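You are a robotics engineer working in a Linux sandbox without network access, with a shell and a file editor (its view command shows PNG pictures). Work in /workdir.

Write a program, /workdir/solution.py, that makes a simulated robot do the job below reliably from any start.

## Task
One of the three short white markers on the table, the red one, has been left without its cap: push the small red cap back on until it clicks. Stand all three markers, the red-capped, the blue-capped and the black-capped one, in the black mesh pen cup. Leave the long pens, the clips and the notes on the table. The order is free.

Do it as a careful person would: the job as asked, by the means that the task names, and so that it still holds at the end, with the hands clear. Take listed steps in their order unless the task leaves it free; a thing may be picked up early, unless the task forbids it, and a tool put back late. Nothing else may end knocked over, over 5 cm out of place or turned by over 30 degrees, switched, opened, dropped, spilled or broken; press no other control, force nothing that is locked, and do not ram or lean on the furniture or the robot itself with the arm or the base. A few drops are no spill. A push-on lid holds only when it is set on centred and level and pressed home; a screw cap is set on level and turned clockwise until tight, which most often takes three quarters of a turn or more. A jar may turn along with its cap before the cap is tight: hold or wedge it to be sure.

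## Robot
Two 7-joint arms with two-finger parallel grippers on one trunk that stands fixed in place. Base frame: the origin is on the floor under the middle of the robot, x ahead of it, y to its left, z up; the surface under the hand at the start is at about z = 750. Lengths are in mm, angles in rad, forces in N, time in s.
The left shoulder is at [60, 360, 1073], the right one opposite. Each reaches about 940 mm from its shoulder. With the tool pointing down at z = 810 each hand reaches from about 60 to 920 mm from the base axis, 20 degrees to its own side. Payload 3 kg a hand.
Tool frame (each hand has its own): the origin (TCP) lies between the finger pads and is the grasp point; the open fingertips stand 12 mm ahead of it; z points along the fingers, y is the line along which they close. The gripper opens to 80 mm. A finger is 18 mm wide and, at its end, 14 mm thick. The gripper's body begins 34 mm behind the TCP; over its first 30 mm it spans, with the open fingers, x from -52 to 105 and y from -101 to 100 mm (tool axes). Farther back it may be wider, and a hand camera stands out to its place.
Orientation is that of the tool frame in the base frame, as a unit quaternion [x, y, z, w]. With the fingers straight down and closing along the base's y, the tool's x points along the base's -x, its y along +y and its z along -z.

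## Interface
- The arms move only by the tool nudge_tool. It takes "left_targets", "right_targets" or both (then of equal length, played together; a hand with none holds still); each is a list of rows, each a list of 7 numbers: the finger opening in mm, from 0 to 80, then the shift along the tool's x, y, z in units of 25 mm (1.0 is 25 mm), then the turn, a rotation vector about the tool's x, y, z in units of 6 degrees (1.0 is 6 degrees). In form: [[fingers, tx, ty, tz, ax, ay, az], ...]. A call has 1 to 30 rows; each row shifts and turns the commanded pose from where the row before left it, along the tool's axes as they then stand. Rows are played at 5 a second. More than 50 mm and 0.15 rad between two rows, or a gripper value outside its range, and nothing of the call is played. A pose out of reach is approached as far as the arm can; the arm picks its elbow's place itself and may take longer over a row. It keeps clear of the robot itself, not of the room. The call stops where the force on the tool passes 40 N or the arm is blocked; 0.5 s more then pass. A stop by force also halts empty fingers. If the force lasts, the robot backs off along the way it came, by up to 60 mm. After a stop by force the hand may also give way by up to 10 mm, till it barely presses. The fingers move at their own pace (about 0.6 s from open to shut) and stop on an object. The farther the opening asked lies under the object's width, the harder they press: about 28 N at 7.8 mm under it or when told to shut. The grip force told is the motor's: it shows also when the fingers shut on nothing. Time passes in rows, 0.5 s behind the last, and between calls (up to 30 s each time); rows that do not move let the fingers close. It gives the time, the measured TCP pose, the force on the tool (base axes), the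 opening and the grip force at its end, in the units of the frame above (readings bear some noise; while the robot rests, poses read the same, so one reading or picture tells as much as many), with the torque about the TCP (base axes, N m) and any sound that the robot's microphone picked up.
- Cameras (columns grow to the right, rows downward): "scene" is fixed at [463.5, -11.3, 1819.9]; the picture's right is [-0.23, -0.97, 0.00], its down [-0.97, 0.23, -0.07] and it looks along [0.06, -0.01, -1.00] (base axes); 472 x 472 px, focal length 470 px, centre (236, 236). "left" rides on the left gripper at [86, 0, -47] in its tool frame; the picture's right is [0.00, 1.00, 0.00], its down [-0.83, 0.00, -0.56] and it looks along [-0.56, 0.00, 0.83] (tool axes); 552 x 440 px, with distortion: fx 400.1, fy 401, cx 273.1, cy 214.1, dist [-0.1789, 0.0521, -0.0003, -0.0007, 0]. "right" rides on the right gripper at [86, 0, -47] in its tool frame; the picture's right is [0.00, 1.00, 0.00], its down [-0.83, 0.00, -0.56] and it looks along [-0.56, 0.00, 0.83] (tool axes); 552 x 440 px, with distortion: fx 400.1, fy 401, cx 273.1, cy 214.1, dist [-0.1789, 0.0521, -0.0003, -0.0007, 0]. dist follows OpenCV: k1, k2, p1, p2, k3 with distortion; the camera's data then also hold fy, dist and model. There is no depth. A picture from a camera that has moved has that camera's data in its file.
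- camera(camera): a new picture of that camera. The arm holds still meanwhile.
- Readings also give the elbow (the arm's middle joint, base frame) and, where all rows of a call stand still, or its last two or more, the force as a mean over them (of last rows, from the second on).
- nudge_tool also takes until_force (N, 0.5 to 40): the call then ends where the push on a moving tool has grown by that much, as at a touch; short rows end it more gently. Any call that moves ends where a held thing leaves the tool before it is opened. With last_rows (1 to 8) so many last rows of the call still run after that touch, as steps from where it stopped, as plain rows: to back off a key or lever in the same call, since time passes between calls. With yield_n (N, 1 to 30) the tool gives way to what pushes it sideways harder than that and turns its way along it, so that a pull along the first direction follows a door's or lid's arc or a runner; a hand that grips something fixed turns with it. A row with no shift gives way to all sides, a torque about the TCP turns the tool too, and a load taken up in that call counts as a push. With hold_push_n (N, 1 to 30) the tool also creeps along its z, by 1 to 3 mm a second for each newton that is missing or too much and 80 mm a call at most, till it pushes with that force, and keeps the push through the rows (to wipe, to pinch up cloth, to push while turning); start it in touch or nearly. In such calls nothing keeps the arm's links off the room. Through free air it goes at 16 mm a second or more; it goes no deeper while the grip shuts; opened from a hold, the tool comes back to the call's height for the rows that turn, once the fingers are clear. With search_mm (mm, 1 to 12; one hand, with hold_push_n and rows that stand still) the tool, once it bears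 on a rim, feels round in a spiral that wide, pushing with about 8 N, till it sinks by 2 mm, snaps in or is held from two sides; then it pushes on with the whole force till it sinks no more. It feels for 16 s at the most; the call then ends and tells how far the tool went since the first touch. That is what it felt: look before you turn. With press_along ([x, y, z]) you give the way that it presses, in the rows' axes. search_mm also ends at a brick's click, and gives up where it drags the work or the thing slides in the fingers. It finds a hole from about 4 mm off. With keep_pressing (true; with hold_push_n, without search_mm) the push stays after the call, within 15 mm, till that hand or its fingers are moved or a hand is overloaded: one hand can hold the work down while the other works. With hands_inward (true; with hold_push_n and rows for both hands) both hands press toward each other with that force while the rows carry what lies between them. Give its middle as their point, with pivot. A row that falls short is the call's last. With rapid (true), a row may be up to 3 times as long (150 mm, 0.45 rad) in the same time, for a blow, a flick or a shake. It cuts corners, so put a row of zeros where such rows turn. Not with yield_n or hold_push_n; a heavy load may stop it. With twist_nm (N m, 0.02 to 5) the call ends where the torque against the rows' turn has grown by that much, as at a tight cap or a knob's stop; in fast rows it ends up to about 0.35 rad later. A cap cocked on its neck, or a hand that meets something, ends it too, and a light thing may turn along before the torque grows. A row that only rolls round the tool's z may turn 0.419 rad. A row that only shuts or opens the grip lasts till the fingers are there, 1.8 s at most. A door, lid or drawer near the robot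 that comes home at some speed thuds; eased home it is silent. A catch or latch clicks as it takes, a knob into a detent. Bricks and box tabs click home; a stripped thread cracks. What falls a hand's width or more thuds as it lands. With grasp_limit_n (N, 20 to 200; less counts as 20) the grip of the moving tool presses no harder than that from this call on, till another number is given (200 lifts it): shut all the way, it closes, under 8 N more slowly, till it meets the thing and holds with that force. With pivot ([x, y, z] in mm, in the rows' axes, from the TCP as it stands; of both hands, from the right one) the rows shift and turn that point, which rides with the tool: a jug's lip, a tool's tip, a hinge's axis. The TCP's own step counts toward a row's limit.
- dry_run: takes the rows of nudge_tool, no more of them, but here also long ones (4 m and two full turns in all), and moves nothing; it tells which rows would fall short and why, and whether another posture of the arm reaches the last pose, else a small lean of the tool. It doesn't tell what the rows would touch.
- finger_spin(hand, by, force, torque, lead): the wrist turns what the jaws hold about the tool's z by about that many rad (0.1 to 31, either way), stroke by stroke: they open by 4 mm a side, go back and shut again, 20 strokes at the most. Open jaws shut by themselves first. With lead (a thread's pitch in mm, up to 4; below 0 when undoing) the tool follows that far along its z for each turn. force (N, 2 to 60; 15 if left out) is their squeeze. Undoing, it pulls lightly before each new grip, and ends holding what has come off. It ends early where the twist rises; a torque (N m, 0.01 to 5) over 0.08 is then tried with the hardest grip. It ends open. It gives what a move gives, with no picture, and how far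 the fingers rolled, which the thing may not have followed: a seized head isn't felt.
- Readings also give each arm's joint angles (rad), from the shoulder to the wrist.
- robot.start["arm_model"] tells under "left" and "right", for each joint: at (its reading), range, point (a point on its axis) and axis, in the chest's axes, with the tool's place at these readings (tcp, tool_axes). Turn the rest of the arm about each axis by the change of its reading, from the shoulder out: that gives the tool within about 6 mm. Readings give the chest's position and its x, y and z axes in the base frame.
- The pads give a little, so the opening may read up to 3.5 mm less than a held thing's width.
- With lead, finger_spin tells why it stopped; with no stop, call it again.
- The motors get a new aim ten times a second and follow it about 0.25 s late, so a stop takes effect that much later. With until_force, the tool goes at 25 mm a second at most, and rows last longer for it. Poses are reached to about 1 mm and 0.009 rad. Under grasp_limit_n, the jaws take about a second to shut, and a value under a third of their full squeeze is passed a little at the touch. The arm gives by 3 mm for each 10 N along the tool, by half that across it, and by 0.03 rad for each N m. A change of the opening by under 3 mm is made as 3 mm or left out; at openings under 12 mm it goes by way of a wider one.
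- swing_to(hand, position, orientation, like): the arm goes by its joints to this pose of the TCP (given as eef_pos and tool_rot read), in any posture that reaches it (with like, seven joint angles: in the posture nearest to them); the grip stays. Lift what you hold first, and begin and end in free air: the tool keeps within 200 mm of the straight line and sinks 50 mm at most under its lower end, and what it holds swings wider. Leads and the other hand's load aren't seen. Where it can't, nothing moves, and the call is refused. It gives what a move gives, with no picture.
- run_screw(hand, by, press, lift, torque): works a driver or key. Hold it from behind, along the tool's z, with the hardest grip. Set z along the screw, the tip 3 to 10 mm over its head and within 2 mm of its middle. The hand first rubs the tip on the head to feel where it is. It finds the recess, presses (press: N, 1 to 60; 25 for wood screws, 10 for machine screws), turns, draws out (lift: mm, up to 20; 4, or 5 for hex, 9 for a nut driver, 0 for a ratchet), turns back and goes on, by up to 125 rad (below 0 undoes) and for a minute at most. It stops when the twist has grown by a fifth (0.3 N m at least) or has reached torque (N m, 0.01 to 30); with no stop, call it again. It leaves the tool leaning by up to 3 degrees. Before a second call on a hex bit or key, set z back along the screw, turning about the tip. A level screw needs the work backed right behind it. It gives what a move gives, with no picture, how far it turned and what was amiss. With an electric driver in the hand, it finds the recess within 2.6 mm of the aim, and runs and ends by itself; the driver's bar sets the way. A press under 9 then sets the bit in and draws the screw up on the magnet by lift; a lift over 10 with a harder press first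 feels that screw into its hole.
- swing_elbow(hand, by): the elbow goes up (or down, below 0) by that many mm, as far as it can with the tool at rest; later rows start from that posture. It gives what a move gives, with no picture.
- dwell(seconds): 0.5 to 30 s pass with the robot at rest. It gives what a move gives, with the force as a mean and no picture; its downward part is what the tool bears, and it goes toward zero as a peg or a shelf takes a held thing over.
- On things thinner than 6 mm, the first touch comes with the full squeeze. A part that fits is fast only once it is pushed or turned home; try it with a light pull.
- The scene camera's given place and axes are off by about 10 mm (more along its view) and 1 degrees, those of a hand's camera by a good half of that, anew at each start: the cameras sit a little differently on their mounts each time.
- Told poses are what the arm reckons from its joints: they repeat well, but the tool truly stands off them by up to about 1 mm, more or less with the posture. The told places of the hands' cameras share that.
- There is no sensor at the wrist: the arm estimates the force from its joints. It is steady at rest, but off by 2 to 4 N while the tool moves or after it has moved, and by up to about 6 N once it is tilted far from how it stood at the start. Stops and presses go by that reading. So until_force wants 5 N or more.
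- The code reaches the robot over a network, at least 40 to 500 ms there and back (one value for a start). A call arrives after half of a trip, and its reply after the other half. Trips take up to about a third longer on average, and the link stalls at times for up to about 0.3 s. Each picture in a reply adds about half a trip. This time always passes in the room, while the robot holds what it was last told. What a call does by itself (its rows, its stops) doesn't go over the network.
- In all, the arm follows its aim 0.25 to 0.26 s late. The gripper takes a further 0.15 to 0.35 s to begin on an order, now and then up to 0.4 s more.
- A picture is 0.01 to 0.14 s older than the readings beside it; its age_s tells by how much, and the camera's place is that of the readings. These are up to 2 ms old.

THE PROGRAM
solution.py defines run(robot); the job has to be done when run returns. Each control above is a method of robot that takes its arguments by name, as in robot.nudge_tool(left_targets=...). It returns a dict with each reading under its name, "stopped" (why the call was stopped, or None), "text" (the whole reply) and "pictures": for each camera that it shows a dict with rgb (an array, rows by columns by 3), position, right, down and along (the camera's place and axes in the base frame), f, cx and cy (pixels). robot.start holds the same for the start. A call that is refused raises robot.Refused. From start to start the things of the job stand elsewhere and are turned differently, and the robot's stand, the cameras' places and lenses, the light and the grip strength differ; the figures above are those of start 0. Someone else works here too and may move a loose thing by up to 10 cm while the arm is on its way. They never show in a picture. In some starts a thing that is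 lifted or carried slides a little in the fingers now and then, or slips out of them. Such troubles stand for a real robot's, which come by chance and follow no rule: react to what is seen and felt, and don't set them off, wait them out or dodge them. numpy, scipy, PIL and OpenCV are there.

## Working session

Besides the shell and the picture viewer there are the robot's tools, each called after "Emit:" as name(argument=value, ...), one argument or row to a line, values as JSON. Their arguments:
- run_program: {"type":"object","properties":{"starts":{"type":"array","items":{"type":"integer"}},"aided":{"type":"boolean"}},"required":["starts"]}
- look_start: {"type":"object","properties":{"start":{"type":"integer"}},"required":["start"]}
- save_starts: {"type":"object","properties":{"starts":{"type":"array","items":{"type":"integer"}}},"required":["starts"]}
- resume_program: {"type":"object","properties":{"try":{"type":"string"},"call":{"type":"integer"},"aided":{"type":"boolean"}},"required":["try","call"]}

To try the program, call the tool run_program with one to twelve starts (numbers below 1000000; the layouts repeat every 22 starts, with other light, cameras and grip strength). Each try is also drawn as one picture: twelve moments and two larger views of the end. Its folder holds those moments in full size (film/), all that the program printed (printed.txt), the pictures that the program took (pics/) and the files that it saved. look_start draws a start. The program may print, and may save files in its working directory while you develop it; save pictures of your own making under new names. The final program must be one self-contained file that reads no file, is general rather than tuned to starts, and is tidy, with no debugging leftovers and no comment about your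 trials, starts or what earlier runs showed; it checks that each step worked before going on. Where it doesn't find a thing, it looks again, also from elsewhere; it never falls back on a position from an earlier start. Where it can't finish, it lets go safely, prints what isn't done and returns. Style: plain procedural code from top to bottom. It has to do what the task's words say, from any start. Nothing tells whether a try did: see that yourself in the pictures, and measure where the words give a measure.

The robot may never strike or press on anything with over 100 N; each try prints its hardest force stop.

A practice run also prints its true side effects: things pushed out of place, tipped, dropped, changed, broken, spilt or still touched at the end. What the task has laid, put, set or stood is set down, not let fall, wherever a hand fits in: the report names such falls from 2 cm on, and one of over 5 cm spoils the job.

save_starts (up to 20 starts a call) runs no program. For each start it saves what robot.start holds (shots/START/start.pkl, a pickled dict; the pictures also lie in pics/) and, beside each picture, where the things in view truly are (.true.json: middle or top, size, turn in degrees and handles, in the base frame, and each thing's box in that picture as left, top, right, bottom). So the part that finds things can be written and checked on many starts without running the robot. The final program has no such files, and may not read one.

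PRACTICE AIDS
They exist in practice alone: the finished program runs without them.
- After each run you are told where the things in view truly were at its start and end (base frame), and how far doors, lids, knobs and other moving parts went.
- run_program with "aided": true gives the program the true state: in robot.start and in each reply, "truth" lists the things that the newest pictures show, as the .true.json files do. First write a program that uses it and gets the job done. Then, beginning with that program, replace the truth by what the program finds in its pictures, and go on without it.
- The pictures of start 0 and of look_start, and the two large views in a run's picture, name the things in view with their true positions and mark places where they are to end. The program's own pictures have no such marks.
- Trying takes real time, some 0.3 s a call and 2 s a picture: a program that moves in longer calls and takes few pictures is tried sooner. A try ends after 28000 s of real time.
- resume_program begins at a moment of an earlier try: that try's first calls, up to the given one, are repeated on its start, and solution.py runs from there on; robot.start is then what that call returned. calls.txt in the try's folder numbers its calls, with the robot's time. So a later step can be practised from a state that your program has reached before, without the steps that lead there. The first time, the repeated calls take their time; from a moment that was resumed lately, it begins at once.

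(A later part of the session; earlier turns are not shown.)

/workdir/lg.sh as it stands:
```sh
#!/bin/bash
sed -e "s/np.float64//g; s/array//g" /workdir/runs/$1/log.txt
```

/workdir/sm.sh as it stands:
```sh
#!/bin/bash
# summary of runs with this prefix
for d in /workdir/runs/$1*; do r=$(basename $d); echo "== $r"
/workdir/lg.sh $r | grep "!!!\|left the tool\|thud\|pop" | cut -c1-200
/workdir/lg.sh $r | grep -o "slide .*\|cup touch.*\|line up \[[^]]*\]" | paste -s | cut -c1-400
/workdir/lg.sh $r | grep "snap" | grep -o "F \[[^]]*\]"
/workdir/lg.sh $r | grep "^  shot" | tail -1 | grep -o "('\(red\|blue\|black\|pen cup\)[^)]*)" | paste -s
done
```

```bash
cd /workdir && ls && ./sm.sh 012
```

```text
__pycache__
aided1.py
build.sh
dev.py
explore1.py
explore2.py
explore3.py
explore4.py
kin.py
lg.sh
lib_motion.py
mont.py
p_camera.py
p_cap.py
p_debug.py
p_flow.py
p_marker.py
p_motion.py
pics
runs
shots
sm.sh
solution.py
start0
tmp
== 012_start11
236.1 meet<push_cap_on l [497.2  72.6 899.4] e [  40.7 -145.2  -36.5] 77.6 F [0.1, 0.9, -0.8] w [(0.0, 27.3), (8.7, 36.8)] q7 0.253 thud stopped in row 9 (left hand): the held thing left the tool; the
    !!! setback stopped in row 9 (left hand): the held thing left the tool; the commanded pose is now the measured one
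    !!! setback the cap is held the wrong way round
335.2 put_down<clear_hands l [481.2 198.2 962.9] e [-14.   40.6  77.9] 125.5 F [1.9, 2.9, 2.7] w [(0.0, 28.5), (8.7, 36.9)] q7 -1.751 thud stopped in row 6 (left hand): the held thing left the tool; t
    !!! setback the marker is nowhere to be seen
slide 0.5	cup touch True [-2.8  0.1  1.3]	slide -1.0	cup touch True [-3.8 -1.5  0.8]	line up [-2.  -0.2  0.3]	slide -0.75	cup touch True [-2.4  0.5  0.8]
F [0.8, 4.5, 10.7]
('red', [885, 202, 797], 78.0, 27)	('pen cup', [899, 216, 799], -49.0, 0)	('blue', [890, 226, 796], -173.0, 30)	('black', [888, 217, 796], -133.0, 31)
== 012_start14
slide 1.25	cup touch True [-0.2  1.2  0.6]	slide 1.25	cup touch True [-0.4  0.7 -0.1]	line up [ 0.8 -5.1 -0.6]	line up [ 0.2  0.  -0.2]	slide 0.5	cup touch True [-1.   0.5  2.7]
F [-2.1, 10.2, 10.2]
('red', [656, 28, 797], 123.0, 26)	('pen cup', [672, 29, 799], -167.0, 0)	('blue', [667, 47, 797], 128.0, 25)	('black', [660, 37, 797], 178.0, 27)
== 012_start29
260.0 meet<push_cap_on l [459.1 152.8 918.8] e [  1.9 -64.3 -16.2] 35.2 F [-1.6, 0.1, 1.2] w [(0.0, 24.9), (8.8, 34.3)] q7 -0.862 thud stopped in row 16 (left hand): the held thing left the tool; the 
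    !!! setback stopped in row 16 (left hand): the held thing left the tool; the commanded pose is now the measured one
    !!! setback stopped in row 10 (right hand): the force on the tool passed its limit at 40 N (the readings are from after the stop); the commanded pose is now the measured one
slide -0.25	cup touch True [-2.5  0.7  0.2]	slide 1.25	cup touch True [-1.2  0.1  0.9]	line up [-0.8  1.9  1.3]	line up [-0.5 -0.1 -0. ]	slide 0.0	cup touch True [-1.8 -0.3  0.8]
F [-3.5, 0.0, 9.9]
('red', [764, 123, 798], 121.0, 23)	('pen cup', [781, 132, 799], 31.0, 0)	('blue', [769, 145, 797], 132.0, 25)	('black', [767, 135, 797], -177.0, 27)
== 012_start33
245.5 meet<push_cap_on l [457.6 217.2 935.7] e [ 0.5 -0.6 -0. ] 0.4 F [0.4, 1.0, 0.6] w [(0.0, 23.0), (8.9, 32.3)] q7 -0.649 thud, thud stopped in row 22 (left hand): the held thing left the tool; the
    !!! setback stopped in row 22 (left hand): the held thing left the tool; the commanded pose is now the measured one
slide 0.25	cup touch True [-2.6  0.6  0.7]	slide -0.25	cup touch True [-3.3  1.8  0.6]	line up [-1.5  0.8  2.3]	line up [-0.2 -0.6 -0.3]	slide -1.25	cup touch True [-1.9  0.7  1.9]
F [-0.2, 6.5, 10.8]
('red', [886, 211, 797], 144.0, 28)	('pen cup', [899, 220, 799], -53.0, 0)	('blue', [891, 235, 797], 151.0, 28)	('black', [889, 223, 796], -178.0, 31)
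== 012_start36
slide 2.5	cup touch True [-1.9  1.2  1.4]	slide 0.25	cup touch True [-0.7  0.5  1.5]	line up [ 2.2 -1.7 -0.5]	line up [-0.2  0.8 -0.2]	line up [-0.2 -0.2 -0.2]	slide 1.5	cup touch True [ 0.3 -0.2  1.3]
F [-5.7, 7.5, 3.4]
('red', [652, 24, 797], 124.0, 25)	('pen cup', [671, 29, 799], -167.0, 0)	('blue', [663, 44, 798], 129.0, 23)	('black', [657, 36, 798], 166.0, 24)
== 012_start44
slide -0.25	cup touch True [-0.5 -0.5  2.1]	slide -1.0	cup touch True [-1.4  1.3  1.5]	line up [-0.2 -1.8  0.8]	line up [ 0.  -0.7 -0.7]	slide 0.75	cup touch True [-2.   0.3  2.4]
F [-1.7, 5.3, 9.9]
('red', [734, 133, 798], 131.0, 22)	('pen cup', [752, 141, 799], -78.0, 0)	('blue', [741, 155, 797], 135.0, 26)	('black', [737, 143, 797], 176.0, 27)
```

```bash
cd /workdir && cat p_motion.py p_camera.py
```

```text
import cv2
import numpy as np
from scipy.ndimage import gaussian_filter1d
from scipy.optimize import least_squares
from scipy.spatial.transform import Rotation as Rot

HANDS = ('left', 'right')
SIDE = {'left': 1.0, 'right': -1.0}
UP = np.array([0.0, 0.0, 1.0])
TOOL_DOWN = np.diag([-1.0, 1.0, -1.0])
FINGERTIP = 12.0
PAD_FACE, PAD_THICKNESS, PAD_REAR, PAD_FRONT = 8.75, 9.5, -5.7, 10.7
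ARM_REACH, WRIST_RANGE = 715.0, 160.0
TABLE = 750.0
TRAVEL_HEIGHT = TABLE + 135.0


def require(condition, problem):
    if not condition:
        raise RuntimeError(problem)


# ---------------------------------------------------------------- geometry

def unit(v):
    return np.asarray(v, float) / np.linalg.norm(v)


def turned(axis, degrees):
    return Rot.from_rotvec(unit(axis) * np.radians(degrees)).as_matrix()


def heading(v):
    return np.degrees(np.arctan2(v[1], v[0]))


def level(degrees):
    return np.array([np.cos(np.radians(degrees)), np.sin(np.radians(degrees)), 0.0])


def wrapped(degrees):
    return (degrees + 180.0) % 360.0 - 180.0


def rotation_between(a, b):
    """The smallest rotation that takes direction a to direction b, as a rotation vector."""
    axis = np.cross(a, b)
    size = np.linalg.norm(axis)
    return axis / max(size, 1e-9) * np.arctan2(size, np.dot(a, b))


def downward(yaw, pitch=0.0):
    """Tool pointing down, turned by yaw; a positive pitch points the fingers toward the camera's side."""
    return turned(UP, yaw) @ TOOL_DOWN @ turned([0, 1, 0], pitch)


def shoulder(hand):
    return np.array([60.0, 360.0 * SIDE[hand], 1073.0])


def easy_yaw(hand, place):
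    """The yaw at which the last joint is in the middle of its range."""
    return heading(place - shoulder(hand)) - 45.0 * SIDE[hand]


def stretch(hand, place, axes):
    """How far the wrist is from the shoulder in this pose."""
    outward = level(heading(place - shoulder(hand)))
    return np.linalg.norm(place - 207.0 * axes[:, 2] - 88.0 * outward - shoulder(hand))


def lean_and_yaw(hand, place, axes):
    """Splits an orientation into a lean from straight down and a yaw within the wrist's range."""
    lean = rotation_between(-UP, axes[:, 2])
    upright = Rot.from_rotvec(-lean).as_matrix() @ axes
    middle = easy_yaw(hand, place)
    return lean, middle + wrapped(heading(-upright[:, 0]) - middle)


# ---------------------------------------------------------------- moving

def told_pose(reading, hand):
    return np.array(reading[hand + '_eef_pos'], float), Rot.from_quat(reading[hand + '_tool_rot']).as_matrix()


def path_to(hand, start, goal, step):
    """Poses from start to goal, close enough together to be rows."""
    (p0, r0), (p1, r1) = start, goal
    (lean0, yaw0), (lean1, yaw1) = lean_and_yaw(hand, p0, r0), lean_and_yaw(hand, p1, r1)
    turn = np.linalg.norm(lean1 - lean0) + abs(np.radians(yaw1 - yaw0))
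    count = int(np.ceil(max(np.linalg.norm(p1 - p0) / step, turn / 0.135, 1.0)))
    return [(p0 + (p1 - p0) * f,
             Rot.from_rotvec(lean0 + (lean1 - lean0) * f).as_matrix() @ downward(yaw0 + (yaw1 - yaw0) * f))
            for f in np.arange(1, count + 1) / count]


def rows_for(start, poses, opening):
    rows = []
    for (p0, r0), (p1, r1) in zip([start] + poses, poses):
        turn = Rot.from_matrix(r0.T @ r1).as_rotvec() / np.radians(6.0)
        rows.append([float(v) for v in (opening, *(r0.T @ (p1 - p0) / 25.0), *turn)])
    return rows


def play(state, hand, goals, step=40.0, **options):
    """Takes a hand through the given poses. Gives the reason if it was stopped on the way."""
    poses = [pose for start, goal in zip([state['pose'][hand], *goals], goals)
             for pose in path_to(hand, start, goal, step)]
    for first in range(0, len(poses), 27):
        part = path_to(hand, state['pose'][hand], poses[first], 48.0) + poses[first + 1:first + 27]
        require(len(part) <= 30, f'the {hand} arm fell short')
        rows = rows_for(state['pose'][hand], part, state['opening'][hand])
        reading = state['reading'] = state['robot'].nudge_tool(**{hand + '_targets': rows}, **options)
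        state['heard'] += str(reading.get('heard') or '')
        state['pose'] = {each: told_pose(reading, each) for each in HANDS}
        DEBUG_MOVE(state, hand, part[-1])
        if reading['stopped']:
            return reading['stopped']
    return None


def is_at(state, hand, goal):
    place, axes = state['pose'][hand]
    return np.linalg.norm(place - goal[0]) < 8.0 and Rot.from_matrix(axes.T @ goal[1]).magnitude() < 0.07


def move(state, hand, *goals, step=40.0):
    stopped = play(state, hand, goals, step)
    require(not stopped, stopped)
    require(is_at(state, hand, goals[-1]), f'the {hand} arm fell short')


def shift(state, hand, by, step=40.0):
    place, axes = state['pose'][hand]
    move(state, hand, (place + by, axes), step=step)


def feel(state, hand, by, step, force):
    """Shifts a hand until it touches something. Tells whether it did."""
    place, axes = state['pose'][hand]
    stopped = play(state, hand, [(place + by, axes)], step, until_force=force)
    check_holds(state)
    return bool(stopped)


def travel(state, hand, goal, height=TRAVEL_HEIGHT):
    """Rises above everything on the table, crosses over and comes down on the goal."""
    goals = [(np.r_[place[:2], height], axes) for place, axes in (state['pose'][hand], goal) if place[2] < height - 5.0]
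    if not is_at(state, hand, goal):
        move(state, hand, *goals, goal)


def park(state, hand):
    travel(state, hand, (np.array([400.0, 430.0 * SIDE[hand], 1000.0]), downward(0.0)))


def set_fingers(state, hand, opening):
    state['opening'][hand] = opening
    play(state, hand, [state['pose'][hand]])


def grips(state, hand):
    """Whether the fingers are shut on something as thick as a marker or its cap."""
    return state['opening'][hand] == 0.0 and 5.0 < state['reading'][hand + '_grip_width'] < 13.0


def check_holds(state):
    for hand in state['held']:
        require(grips(state, hand), f'the {hand} hand has lost its hold')


# ---------------------------------------------------------------- cameras

def camera_from(picture, place, axes):
    dist = picture.get('dist')
    return {'rgb': picture['rgb'].astype(np.float32), 'place': place, 'axes': axes,
            'f': np.array([picture['f'], picture.get('fy', picture['f'])], float),
            'centre': np.array([picture['cx'], picture['cy']], float),
            'dist': np.zeros(5) if dist is None else np.array(dist, float),
            'limit': np.array(picture['rgb'].shape[1::-1]) - 1.0}


def told_camera(picture):
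    axes = np.column_stack([picture['right'], picture['down'], picture['along']]).astype(float)
    return np.array(picture['position'], float), Rot.from_matrix(axes).as_matrix()


def told_mount(reading, hand):
    """The hand camera's place and axes in the tool frame."""
    (tcp, tool), (place, axes) = told_pose(reading, hand), told_camera(reading['pictures'][hand])
    return tool.T @ (place - tcp), tool.T @ axes


def project(camera, points):
    """Pixels of base-frame points; points that the camera can't see lie far outside the picture."""
    local = (points - camera['place']) @ camera['axes']
    depth = np.maximum(local[..., 2], 1e-3)
    x, y = local[..., 0] / depth, local[..., 1] / depth
    k1, k2, p1, p2, k3 = camera['dist']
    r2 = np.minimum(x * x + y * y, 4.0)
    radial = 1 + r2 * (k1 + r2 * (k2 + r2 * k3))
    pixels = np.stack([x * radial + 2 * p1 * x * y + p2 * (r2 + 2 * x * x),
                       y * radial + p1 * (r2 + 2 * y * y) + 2 * p2 * x * y], -1) * camera['f'] + camera['centre']
    return np.where((r2 < 4.0)[..., None], pixels, -1000.0)


def sample(camera, points):
    """The colours at a grid of base-frame points, and which of them are in the picture."""
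    pixels = project(camera, points).astype(np.float32)
    seen = ((pixels >= 0) & (pixels <= camera['limit'])).all(-1)
    return cv2.remap(camera['rgb'], pixels, None, cv2.INTER_LINEAR, borderMode=cv2.BORDER_REPLICATE), seen


def grid(origin, row_axis, rows, column_axis, columns):
    return origin + rows[:, None, None] * row_axis + columns[None, :, None] * column_axis


def top_view(camera, middle, half, step):
    """The picture redrawn on the level plane through middle: colours, validity and base-frame points."""
    offsets = np.arange(-half, half + step / 2, step)
    points = grid(middle, level(0), offsets, level(90), offsets)
    return (*sample(camera, points), points)


def pad_outline(opening, ends=(PAD_REAR, PAD_FRONT)):
    """Points on the outline of the pads' dark side faces, and their outward normals (tool frame)."""
    points, normals = [], []
    for side in (-1.0, 1.0):
        for z in np.linspace(PAD_REAR + 2.5, PAD_FRONT - 2.5, 6):
            points.append([PAD_FACE, side * (opening / 2 + PAD_THICKNESS), z])
            normals.append([0.0, side, 0.0])
        for y in side * (opening / 2 + np.linspace(4.0, PAD_THICKNESS - 2.0, 4)):
            points += [[PAD_FACE, y, z] for z in ends]
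            normals += [[0.0, 0.0, np.sign(z)] for z in ends]
    return np.array(points), np.array(normals)


def fit_mount(shots, mount):
    """Finds a hand camera's true mount from its pictures of the finger pads, given as (picture, opening)."""
    def brightness(picture, at, points):
        return sample(camera_from(picture, *at), points)[0].mean(-1)

    def corrected(change):
        return mount[0] + change[:3], mount[1] @ Rot.from_rotvec(np.radians(change[3:6])).as_matrix()

    span = np.arange(-15.0, 15.1, 1.0)
    shifts = np.stack(np.meshgrid(span, span, span), -1).reshape(-1, 1, 3)
    score = 0.0
    for picture, opening in shots:
        points, normals = pad_outline(opening)
        outside, inside = (np.log(brightness(picture, mount, points + away * normals - shifts) + 5.0)
                           for away in (1.0, -1.0))
        score = score + np.clip(outside - inside, -0.4, 0.4).sum(1)
    change = np.r_[shifts[np.argmax(score), 0], np.zeros(4)]

    offsets = np.arange(-2.0, 2.01, 0.05)
    for _ in range(3):
        at, edges = corrected(change), []
        for picture, opening in shots:
            points, normals = pad_outline(opening, ends=(PAD_FRONT,))
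            profiles = brightness(picture, at, points[:, None] + offsets[:, None] * normals[:, None])
            rise = gaussian_filter1d(profiles, 6.0, axis=1, order=1, mode='nearest')
            found = points + offsets[np.argmax(rise, axis=1), None] * normals
            edges.append(((found - at[0]) @ at[1], points, normals))
        sights, points, normals = (np.vstack(part) for part in zip(*edges))

        def misfit(change):
            place, axes = corrected(change)
            rays = sights @ axes.T
            hits = place + rays * ((PAD_FACE - place[0]) / rays[:, :1])
            errors = np.sum((hits - points) * normals, axis=1) - change[6]
            return np.r_[errors, 0.15 * change / [8.0, 8.0, 8.0, 0.4, 0.4, 0.4, 0.2]]

        change = least_squares(misfit, change, loss='soft_l1', f_scale=0.15).x
    error = np.median(np.abs(misfit(change)[:-7]))
    DEBUG('mount', change, error)
    return corrected(change) if error < 0.3 else None


def take_picture(state, name):
    reply = state['robot'].camera(camera=name)
    state['heard'] += str(reply.get('heard') or '')
    DEBUG_SHOT(state, name, reply)
    return reply['pictures'][name]


def look(state, hand, beyond_fingers=True):
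    """A new picture of a hand's camera, as a rule limited to what lies beyond the fingertips."""
    picture = take_picture(state, hand)
    (place, axes), told, true = told_camera(picture), state['told mount'][hand], state['mount'][hand]
    tool = axes @ told[1].T
    tcp = place - tool @ told[0]
    state['pose'][hand] = tcp, tool
    camera = camera_from(picture, tcp + tool @ true[0], tool @ true[1])
    if beyond_fingers:
        fingertip = tcp + tool @ [PAD_FACE, 0.0, FINGERTIP + 1.5]
        camera['limit'][1] = min(camera['limit'][1], project(camera, fingertip)[1])
    return camera


def calibrate(state, hand):
    start = state['robot'].start
    shots = [(start['pictures'][hand], start[hand + '_grip_width'])]
    for opening in (24.0, 40.0, 60.0):
        state['opening'][hand] = opening
        park(state, hand)
        set_fingers(state, hand, opening)
        shots.append((take_picture(state, hand), opening))
        mount = fit_mount(shots[-2:], state['told mount'][hand])
        if mount:
            state['mount'][hand] = mount
            return
```

```bash
cd /workdir && cat p_flow.py
```

```text
# ---------------------------------------------------------------- searching

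TABLE_MIDDLE = np.array([640.0, 0.0, TABLE])
SEARCH_PLACES = [np.array([x, y, TABLE]) for y in (-300.0, -100.0, 100.0, 300.0) for x in (420.0, 560.0, 700.0, 840.0)]


def other(hand):
    return HANDS[1 - HANDS.index(hand)]


def view_place(state, first_hand, place, turn=0.0):
    """Aims a hand's camera at a place on the table. Gives the hand that did, or None if it is out of reach."""
    for hand in (first_hand, other(first_hand)):
        for pitch in (0.0, -15.0, -28.0):
            axes = downward(heading(place - shoulder(hand)) - turn * SIDE[hand], pitch)
            offset, sight = axes @ state['mount'][hand][0], axes @ state['mount'][hand][1][:, 2]
            tcp = place + sight * (TRAVEL_HEIGHT + offset[2] - place[2]) / sight[2] - offset
            if stretch(hand, tcp, axes) < ARM_REACH - 25.0:
                park(state, other(hand))
                travel(state, hand, (tcp, axes))
                return hand
    return None


def marker_near(camera, place, colour, half):
    """The marker of this colour around a place, with the point at which it is to be gripped."""
    markers = find_markers(camera, place, half, 1.0)
    DEBUG('markers', [(m['colour'], m['capped'], m['rear'].round(1), round(heading(m['direction']), 1), round(float(m['fit']), 2), m['whole']) for m in markers if m['fit'] > -0.2])
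    markers = [marker for marker in markers if marker['colour'] == colour and marker['whole'] and marker['fit'] > 0.05]
    if not markers:
        return None
    marker = max(markers, key=lambda marker: marker['fit'])
    length = CAPPED_LENGTH if marker['capped'] else BARE_LENGTH
    return dict(marker, grip=marker['rear'] + 29.0 * marker['direction'], ahead=length - 29.0)


def search_marker(state, colour):
    seen = find_markers(state['scene'], TABLE_MIDDLE, 400.0, 2.0)
    DEBUG('scene markers', [(m['colour'], m['capped'], m['rear'].round(), round(heading(m['direction'])), round(float(m['fit']), 2)) for m in seen if m['fit'] > -0.1])
    seen = sorted((marker for marker in seen if marker['fit'] > 0.0),
                  key=lambda marker: (marker['colour'] != colour, -marker['fit']))
    for place in [marker['rear'] + 48.0 * marker['direction'] for marker in seen[:5]] + SEARCH_PLACES:
        hand = view_place(state, 'right', place)
        marker = hand and marker_near(look(state, hand), place, colour, 170.0)
        if marker:
            return marker
    raise RuntimeError('the marker is nowhere to be seen')


def outline_near(camera, place, half):
    outlines = [cap_outline(camera, spot) for spot in red_spots(camera, place, half, 1.0)]
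    return next((outline for outline in outlines if outline), None)


def cap_from(outlines, mouths):
    """The cap that has these outlines, with the point at which it is to be gripped."""
    cap = fit_cap(outlines, mouths) if all(outlines) else None
    DEBUG('cap', cap)
    if cap is None or cap['error'] > 1.2:
        return None
    direction, ahead = (-UP, 21.0) if cap['mouth'][2] else (cap['mouth'], 15.0)
    return dict(cap, direction=direction, grip=cap['middle'] + (CAP_LENGTH / 2 - ahead) * direction, ahead=ahead)


def search_cap(state):
    for place in red_spots(state['scene'], TABLE_MIDDLE, 400.0, 2.0) + SEARCH_PLACES:
        hand = view_place(state, 'left', place)
        first = hand and outline_near(look(state, hand), place, 170.0)
        rough = first and cap_from([first], [-UP, *COMPASS[::6]])
        hand = rough and view_place(state, 'left', rough['middle'], turn=70.0)
        cap = hand and cap_from([first, outline_near(look(state, hand), rough['middle'], 40.0)], [-UP, *COMPASS[::4]])
        if cap:
            return cap
    raise RuntimeError('the red cap is nowhere to be seen')


def pose_in_cup(cup, lane, length):
    """The left hand's pose when a marker that reaches this far out of it stands in the cup, leaning to the robot."""
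    outward = level(heading(cup - shoulder('left')))
    for lean in (8.0, 11.0, 14.0, 17.0, 20.0, 25.0, 30.0):
        axes = downward(heading(-outward), lean)
        foot = cup + (0.5 * length * np.sin(np.radians(lean)) - 1.5) * outward + lane * np.cross(UP, outward)
        place = foot + CUP_FLOOR * UP - length * axes[:, 2]
        if stretch('left', place, axes) < ARM_REACH - 5.0:
            break
    return place, axes


def hover_over_cup(state, cup, lane=0.0, length=HANGING_LENGTH):
    """Centres the left hand over the cup near the given place. Gives its picture of it, or None if there is no cup."""
    for _ in range(3):
        place, axes = pose_in_cup(cup, lane, length)
        if stretch('left', place, axes) > ARM_REACH:
            return None
        travel(state, 'left', (place - 130.0 * axes[:, 2], axes), TRAVEL_HEIGHT + 80.0)
        camera = look(state, 'left')
        found, contrast = find_cup(camera, cup, 130.0)
        DEBUG('over cup', cup, found, round(float(contrast), 2))
        if contrast < 0.2:
            return None
        if contrast > 0.3 and np.linalg.norm(found - cup) < 35.0:
            state['cup'] = centre_cup(camera, found)
            DEBUG('rim', state['cup'])
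            return camera
        cup = found
    return None


def search_cup(state):
    """Finds the cup and gives the colours that show in it."""
    for place in [find_cup(state['scene'], TABLE_MIDDLE, 400.0)[0]] + SEARCH_PLACES[:3:-1]:
        camera = hover_over_cup(state, place)
        if camera:
            return colours_in_cup(camera, state['cup'])
    raise RuntimeError('the cup is nowhere to be seen')


def survey(state):
    for hand in HANDS:
        park(state, hand)
    picture = take_picture(state, 'scene')
    state['scene'] = camera_from(picture, *told_camera(picture))
    return search_cup(state)


# ---------------------------------------------------------------- picking up and putting down

HAND_BOXES = (((-65, 35), (-101, 101), (-100, -34)), ((35, 105), (-35, 35), (-70, -34)), ((-9, 9), (-35, 35), (-34, 12)))
HAND_POINTS = np.vstack([np.stack(np.meshgrid(*(np.linspace(*span, 12) for span in box)), -1).reshape(-1, 3)
                         for box in HAND_BOXES])
WORKING_PITCH = 18.0


def cup_clearance(cup, place, axes):
    points = place + HAND_POINTS @ axes.T
    low = points[points[:, 2] < TABLE + CUP_HEIGHT + 20.0]
    return np.linalg.norm((low - cup)[:, :2], axis=1).min() - CUP_RADIUS


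def plan_grasp(state, thing, hands, pitches=(WORKING_PITCH,), ends=(180.0,)):
    """The best grasp that is within reach and clear of the cup. By default the thing points to the camera's side."""
    standing, grasps = bool(thing['direction'][2]), []
    for hand in hands:
        easy = easy_yaw(hand, thing['grip'])
        if standing:
            choices = [(easy + turn, 0.0, 0.0) for turn in range(-150, 151, 15)]
        else:
            choices = [(heading(thing['direction']) + end + skew, pitch, abs(skew))
                       for end in ends for pitch in pitches for skew in range(-50, 51, 5)]
        for yaw, pitch, skew in choices:
            axes, twist = downward(yaw, pitch), abs(wrapped(yaw - easy))
            place = thing['grip'] - (0.0 if standing else 9.0) * axes[:, 2]
            reach, clearance = stretch(hand, place, axes), cup_clearance(state['cup'], place, axes)
            if twist < WRIST_RANGE and reach < ARM_REACH and clearance > 8.0:
                cost = skew + 0.3 * abs(pitch) + 0.02 * twist + 0.5 * max(0.0, reach - 690.0) + 2.0 * max(0.0, 25.0 - clearance)
                grasps.append({'cost': cost, 'hand': hand, 'place': place, 'axes': axes, 'pitch': pitch,
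                               'opening': 26.0 + 0.4 * skew})
    return min(grasps, key=lambda grasp: grasp['cost'], default=None)


def close_on(state, thing, grasp):
    """Comes down on a thing, grips it, notes how it lies in the hand and lifts it."""
    hand, standing = grasp['hand'], bool(thing['direction'][2])
    state['opening'][hand] = grasp['opening']
    travel(state, hand, (grasp['place'] + 28.0 * UP, grasp['axes']), min(TRAVEL_HEIGHT, state['pose'][hand][0][2]))
    blocked = feel(state, hand, grasp['place'] + (0.0 if standing else 5.0) * UP - state['pose'][hand][0], 4.0, 8.0)
    if not (standing or blocked):
        require(feel(state, hand, -14.0 * UP, 1.5, 5.0), 'the fingers found no table')
    place, axes = state['pose'][hand]
    require(place[2] < grasp['place'][2] + 5.0, 'the fingers met something on the way down')
    set_fingers(state, hand, 0.0)
    require(grips(state, hand), 'the grasp missed')
    place, axes = state['pose'][hand]
    across = axes[:, 1]
    direction = unit(thing['direction'] - (thing['direction'] @ across) * across)
    grip = (axes.T @ (thing['grip'] - place)) * [1.0, 0.0, 1.0]
    state['held'][hand] = {'grip': grip, 'direction': axes.T @ direction, 'ahead': thing['ahead'], 'pitch': grasp['pitch']}
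    DEBUG('held', state['held'][hand])
    shift(state, hand, 30.0 * UP, step=10.0)
    check_holds(state)


def pick_up_marker(state, marker):
    grasp = plan_grasp(state, marker, ['right'])
    park(state, 'left')
    travel(state, 'right', (np.r_[grasp['place'][:2], TRAVEL_HEIGHT], grasp['axes']))
    marker = marker_near(look(state, 'right'), marker['grip'] + 20.0 * marker['direction'], marker['colour'], 120.0)
    grasp = marker and plan_grasp(state, marker, ['right'])
    require(grasp, 'the marker is no longer where it was')
    close_on(state, marker, grasp)


def pick_up_cap(state, cap):
    state['opening']['left'] = 34.0
    grasp = plan_grasp(state, cap, ['left'])
    for height, tolerance in ((TRAVEL_HEIGHT, 15.0), (TABLE + 60.0, 6.0)):
        travel(state, 'left', (np.r_[grasp['place'][:2], height], grasp['axes']))
        seen = cap_from([outline_near(look(state, 'left', beyond_fingers=False), cap['middle'], 40.0)], [cap['mouth']])
        require(seen and np.linalg.norm(seen['middle'] - cap['middle']) < tolerance, 'the cap is no longer where it was')
        cap, grasp = seen, plan_grasp(state, seen, ['left'])
        require(grasp, 'the cap is out of reach')
    close_on(state, cap, grasp)


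def clear_spot(state, hand):
    """A bare patch of the table on this hand's side."""
    wanted = np.array([490.0, 160.0 * SIDE[hand], TABLE])
    colours, _, points = top_view(state['scene'], wanted, 240.0, 4.0)
    shade = cv2.GaussianBlur(np.log(colours + 10.0), (0, 0), 1.0)
    edges = cv2.morphologyEx(shade, cv2.MORPH_GRADIENT, np.ones((5, 5), np.uint8)).max(-1)
    clutter = cv2.blur(np.maximum(edges - 0.25, 0.0), (41, 41))
    near_cup = np.maximum(190.0 - np.linalg.norm(points - state['cup'], axis=-1), 0.0)
    cost = 3000.0 * clutter + 10.0 * near_cup + np.linalg.norm(points - wanted, axis=-1)
    cost[(np.abs(points - wanted) > 120.0).any(-1)] = np.inf
    return points[np.unravel_index(np.argmin(cost), cost.shape)]


def put_down(state, hand):
    """Sets what the hand holds down on a bare patch of the table."""
    hold, spot = state['held'][hand], clear_spot(state, hand)
    axes = downward(heading(spot - shoulder(hand)) + 110.0 * SIDE[hand] * (hold['pitch'] > 30.0), hold['pitch'])
    end = axes @ (hold['grip'] + hold['ahead'] * hold['direction'])
    place = spot - np.r_[end[:2] / 3.0, 0.0] + (max(FINGERTIP, -end[2]) + 16.0) * UP
    travel(state, hand, (place, axes), TRAVEL_HEIGHT + max(0.0, hold['ahead'] - 15.0) * hold['direction'][2] ** 4)
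    feel(state, hand, -26.0 * UP, 1.5, 5.0)
    del state['held'][hand]
    set_fingers(state, hand, 26.0)
    park(state, hand)


def relocate(state, thing):
    """Takes a thing that lies awkwardly in any way that works, and lays it on a bare patch."""
    grasp = plan_grasp(state, thing, HANDS, pitches=(-30.0, -15.0, 0.0, 15.0, 30.0), ends=(0.0, 180.0))
    require(grasp, 'no hand can get at it')
    park(state, other(grasp['hand']))
    travel(state, grasp['hand'], (np.r_[grasp['place'][:2], TRAVEL_HEIGHT], grasp['axes']))
    close_on(state, thing, grasp)
    put_down(state, grasp['hand'])


# ---------------------------------------------------------------- work between the two hands

MEETING_PLACE, MEETING_HEADING = np.array([480.0, -20.0, TABLE + 95.0]), 105.0
ASIDE = np.array([0.0, 1.0, 0.0])


def carrying(hold, point, way, across):
    """The pose that has the held thing's grip at a point and its end pointing this way, the fingers closing across."""
    fingers = np.array([0.0, 1.0, 0.0])
    axes = (np.c_[way, across, np.cross(way, across)]
            @ np.c_[hold['direction'], fingers, np.cross(hold['direction'], fingers)].T)
    return point - axes @ hold['grip'], axes


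def held_end(state, hand):
    """Where the held thing's end should be, and the way it points."""
    (place, axes), hold = state['pose'][hand], state['held'][hand]
    return place + axes @ (hold['grip'] + hold['ahead'] * hold['direction']), axes @ hold['direction']


def meet(state, left_hold, gap):
    """Holds the marker up and brings the left hand in line with it, this far from its end."""
    rise, twist = (45.0, 90.0) if left_hold['direction'][2] > 0.9 else (70.0, -70.0)
    across = level(MEETING_HEADING - 90.0)
    way = turned(across, rise) @ level(MEETING_HEADING)
    point = MEETING_PLACE + 70.0 * UP * (np.linalg.norm((state['cup'] - MEETING_PLACE)[:2]) < 180.0)
    right = carrying(state['held']['right'], point, way, across)
    distance = state['held']['right']['ahead'] + gap + left_hold['ahead']
    left = carrying(left_hold, point + distance * way, -way, turned(way, twist) @ across)
    if not is_at(state, 'right', right):
        ready = right[0] - 200.0 * ASIDE
        travel(state, 'right', (ready + 40.0 * UP, downward(MEETING_HEADING + 180.0, WORKING_PITCH)))
        move(state, 'right', (ready, right[1]))
    ready = left[0] + 35.0 * way
    if np.linalg.norm(state['pose']['left'][0] - ready) > 90.0 or not is_at(state, 'right', right):
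        travel(state, 'left', (ready + 150.0 * ASIDE, left[1]))
        move(state, 'right', right)
    move(state, 'left', (ready, left[1]))
    require(not feel(state, 'left', left[0] - state['pose']['left'][0], 5.0, 8.0), 'the hands touched too early')


def line_up_cap(state, gap):
    """Brings the cap's mouth right before the tip. Each camera tells the offset along its own fingers' line."""
    for _ in range(6):
        camera = look(state, 'right', beyond_fingers=False)
        (tip, way), across = held_end(state, 'right'), state['pose']['right'][1][:, 1]
        seen_tip, seen_cap = tip_and_mouth(camera, tip, way, across)
        require(seen_tip is not None, 'the tip is not in sight')
        if seen_cap is None:
            feel(state, 'left', -4.0 * way, 2.0, 8.0)
            continue
        if seen_cap['width'] < 9.3:
            state['held']['left']['pitch'] = state['held']['left']['pitch'] or 35.0
            raise RuntimeError('the cap is held the wrong way round')
        errors = np.r_[seen_tip - seen_cap['mouth'] + [gap, 0.0], 0.0]
        camera = look(state, 'left', beyond_fingers=False)
        place, fingers = state['pose']['left'][0], state['pose']['left'][1][:, 1]
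        seen_tip = tip_and_mouth(camera, tip, way, fingers)[0]
        if seen_tip is not None:
            require(abs(seen_tip[1]) < 7.0, 'the marker has turned in the fingers')
            errors[2] = (tip + seen_tip[0] * way - place) @ fingers + seen_tip[1]
        DEBUG('line up', errors, seen_tip, seen_cap)
        if seen_tip is not None and np.abs(errors[1:]).max() < 0.8:
            return gap - errors[0]
        shift(state, 'left', np.linalg.solve([way, across, fingers], errors), step=3.0)
        check_holds(state)
    raise RuntimeError('the cap could not be lined up')


def push_cap_on(state):
    meet(state, state['held']['left'], 10.0)
    for _ in range(3):
        gap = line_up_cap(state, 9.0)
        start, way = state['pose']['left'], held_end(state, 'right')[1]
        state['heard'] = ''
        feel(state, 'left', -(gap + 13.0) * way, 2.0, 8.0)
        entered = (start[0] - state['pose']['left'][0]) @ way > gap + 9.0
        for _ in range(12 * entered):
            if 'snap' in state['heard'] or state['reading']['left_contact_force'] @ way > 32.0:
                break
            shift(state, 'left', -2.0 * way, step=1.0)
            check_holds(state)
        if 'snap' in state['heard']:
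            del state['held']['left']
            state['held']['right']['ahead'] += CAPPED_LENGTH - BARE_LENGTH
            set_fingers(state, 'left', 44.0)
            shift(state, 'left', 50.0 * way, step=15.0)
            return
        move(state, 'left', start, step=5.0)
    raise RuntimeError('the cap did not click')


def hand_over(state):
    """Passes the capped marker to the left hand, which takes it by the cap from above."""
    hold = {'grip': np.zeros(3), 'direction': np.array([0.0, 0.0, 1.0]), 'ahead': HANGING_LENGTH, 'pitch': 60.0}
    state['opening']['left'] = 44.0
    meet(state, dict(hold, ahead=0.0), 24.0)
    camera = look(state, 'right')
    (top, way), across = held_end(state, 'right'), state['pose']['right'][1][:, 1]
    slide = barrel_end(camera, top - CAP_LENGTH * way, way, across)
    DEBUG('slide', slide)
    require(slide is not None and -7.0 < slide < 10.0, 'the marker has slid in the fingers')
    place = top + (slide - CAPPED_LENGTH + HANGING_LENGTH) * way
    require(not feel(state, 'left', place - state['pose']['left'][0], 5.0, 8.0), 'the hands touched too early')
    set_fingers(state, 'left', 0.0)
    require(grips(state, 'left'), 'the left hand missed the marker')
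    state['held'] = {'left': hold}
    set_fingers(state, 'right', 30.0)
    place, axes = state['pose']['right']
    move(state, 'right', (place - 50.0 * axes[:, 2], axes), (place - 170.0 * ASIDE + 80.0 * UP, axes), step=25.0)
    park(state, 'right')
    check_holds(state)


def stand_in_cup(state, count):
    """Lowers the marker into the cup beside those already there, until it stands on the bottom, and lets go."""
    lanes = np.roll([0.0, 12.0, -12.0], -count)
    for lane, tolerance in zip([*lanes, lanes[0]], (7.0, 7.0, 12.0, 20.0)):
        require(hover_over_cup(state, state['cup'], lane), 'the cup is no longer where it was')
        check_holds(state)
        place, axes = pose_in_cup(state['cup'], lane, HANGING_LENGTH)
        above = place - 130.0 * axes[:, 2]
        move(state, 'left', (above + 10.0 * axes[:, 2], axes))
        touched = (feel(state, 'left', place - 12.0 * axes[:, 2] - state['pose']['left'][0], 5.0, 8.0)
                   or feel(state, 'left', -26.0 * UP, 1.5, 5.0))
        DEBUG('cup touch', touched, state['pose']['left'][0] - place)
        if touched and state['pose']['left'][0][2] - place[2] < tolerance:
            del state['held']['left']
            set_fingers(state, 'left', 15.0)
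            shift(state, 'left', 45.0 * UP, step=10.0)
            return
        move(state, 'left', (above, axes), step=15.0)
    raise RuntimeError('the marker did not reach the bottom of the cup')


# ---------------------------------------------------------------- the job

ATTEMPTS = 7


def bring_to_cup(state, colour, count):
    marker = search_marker(state, colour)
    if not plan_grasp(state, marker, ['right']):
        return relocate(state, marker)
    cap = None if marker['capped'] else search_cap(state)
    if cap and not plan_grasp(state, cap, ['left']):
        return relocate(state, cap)
    pick_up_marker(state, marker)
    if cap:
        travel(state, 'right', (np.array([470.0, -360.0, TRAVEL_HEIGHT]), downward(MEETING_HEADING + 180.0, WORKING_PITCH)))
        check_holds(state)
        pick_up_cap(state, cap)
        push_cap_on(state)
    hand_over(state)
    stand_in_cup(state, count)


def clear_hands(state):
    """Draws the hands apart, sets down whatever they still hold and parks them."""
    for hand in HANDS:
        set_fingers(state, hand, state['opening'][hand])
        if not (hand in state['held'] and grips(state, hand)):
            state['held'].pop(hand, None)
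            set_fingers(state, hand, max(state['opening'][hand], 26.0))
    apart = state['pose']['left'][0] - state['pose']['right'][0]
    if np.linalg.norm(apart) < 260.0:
        place, axes = state['pose']['left']
        place = place + 50.0 * unit(apart) + 10.0 * UP
        move(state, 'left', (place, axes), (place + 170.0 * ASIDE, axes), step=20.0)
        shift(state, 'right', -150.0 * ASIDE)
    for hand in sorted(HANDS, key=lambda hand: hand in state['held']):
        if hand in state['held']:
            put_down(state, hand)
        park(state, hand)


def recover(state):
    for _ in range(4):
        try:
            return clear_hands(state)
        except (RuntimeError, state['robot'].Refused) as problem:
            print('While clearing the hands:', problem)


def run(robot):
    start = robot.start
    mounts = {hand: told_mount(start, hand) for hand in HANDS}
    state = {'robot': robot, 'reading': start, 'pose': {hand: told_pose(start, hand) for hand in HANDS},
             'opening': {hand: 80.0 for hand in HANDS}, 'told mount': mounts, 'mount': dict(mounts),
             'held': {}, 'heard': ''}
    for hand in HANDS:
        calibrate(state, hand)

    attempts, done = {'black': 0, 'blue': 0, 'red': 0}, set()
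    for _ in range(3 * ATTEMPTS + 1):
        try:
            showing = survey(state)
            done |= showing - {'white'} or ({'black'} if showing else set())
            waiting = [colour for colour in attempts if colour not in done and attempts[colour] < ATTEMPTS]
            if not waiting:
                break
            attempts[waiting[0]] += 1
            DEBUG('=== attempt', waiting[0], attempts, done)
            bring_to_cup(state, waiting[0], len(done))
        except (RuntimeError, robot.Refused) as problem:
            print('Starting over:', problem)
            DEBUG('!!! setback', problem)
            recover(state)
    recover(state)
    missing = [colour for colour in attempts if colour not in done]
    print(f'Not done: the {" and the ".join(missing)} marker is not in the cup.' if missing else 'All three markers are in the cup.')
```

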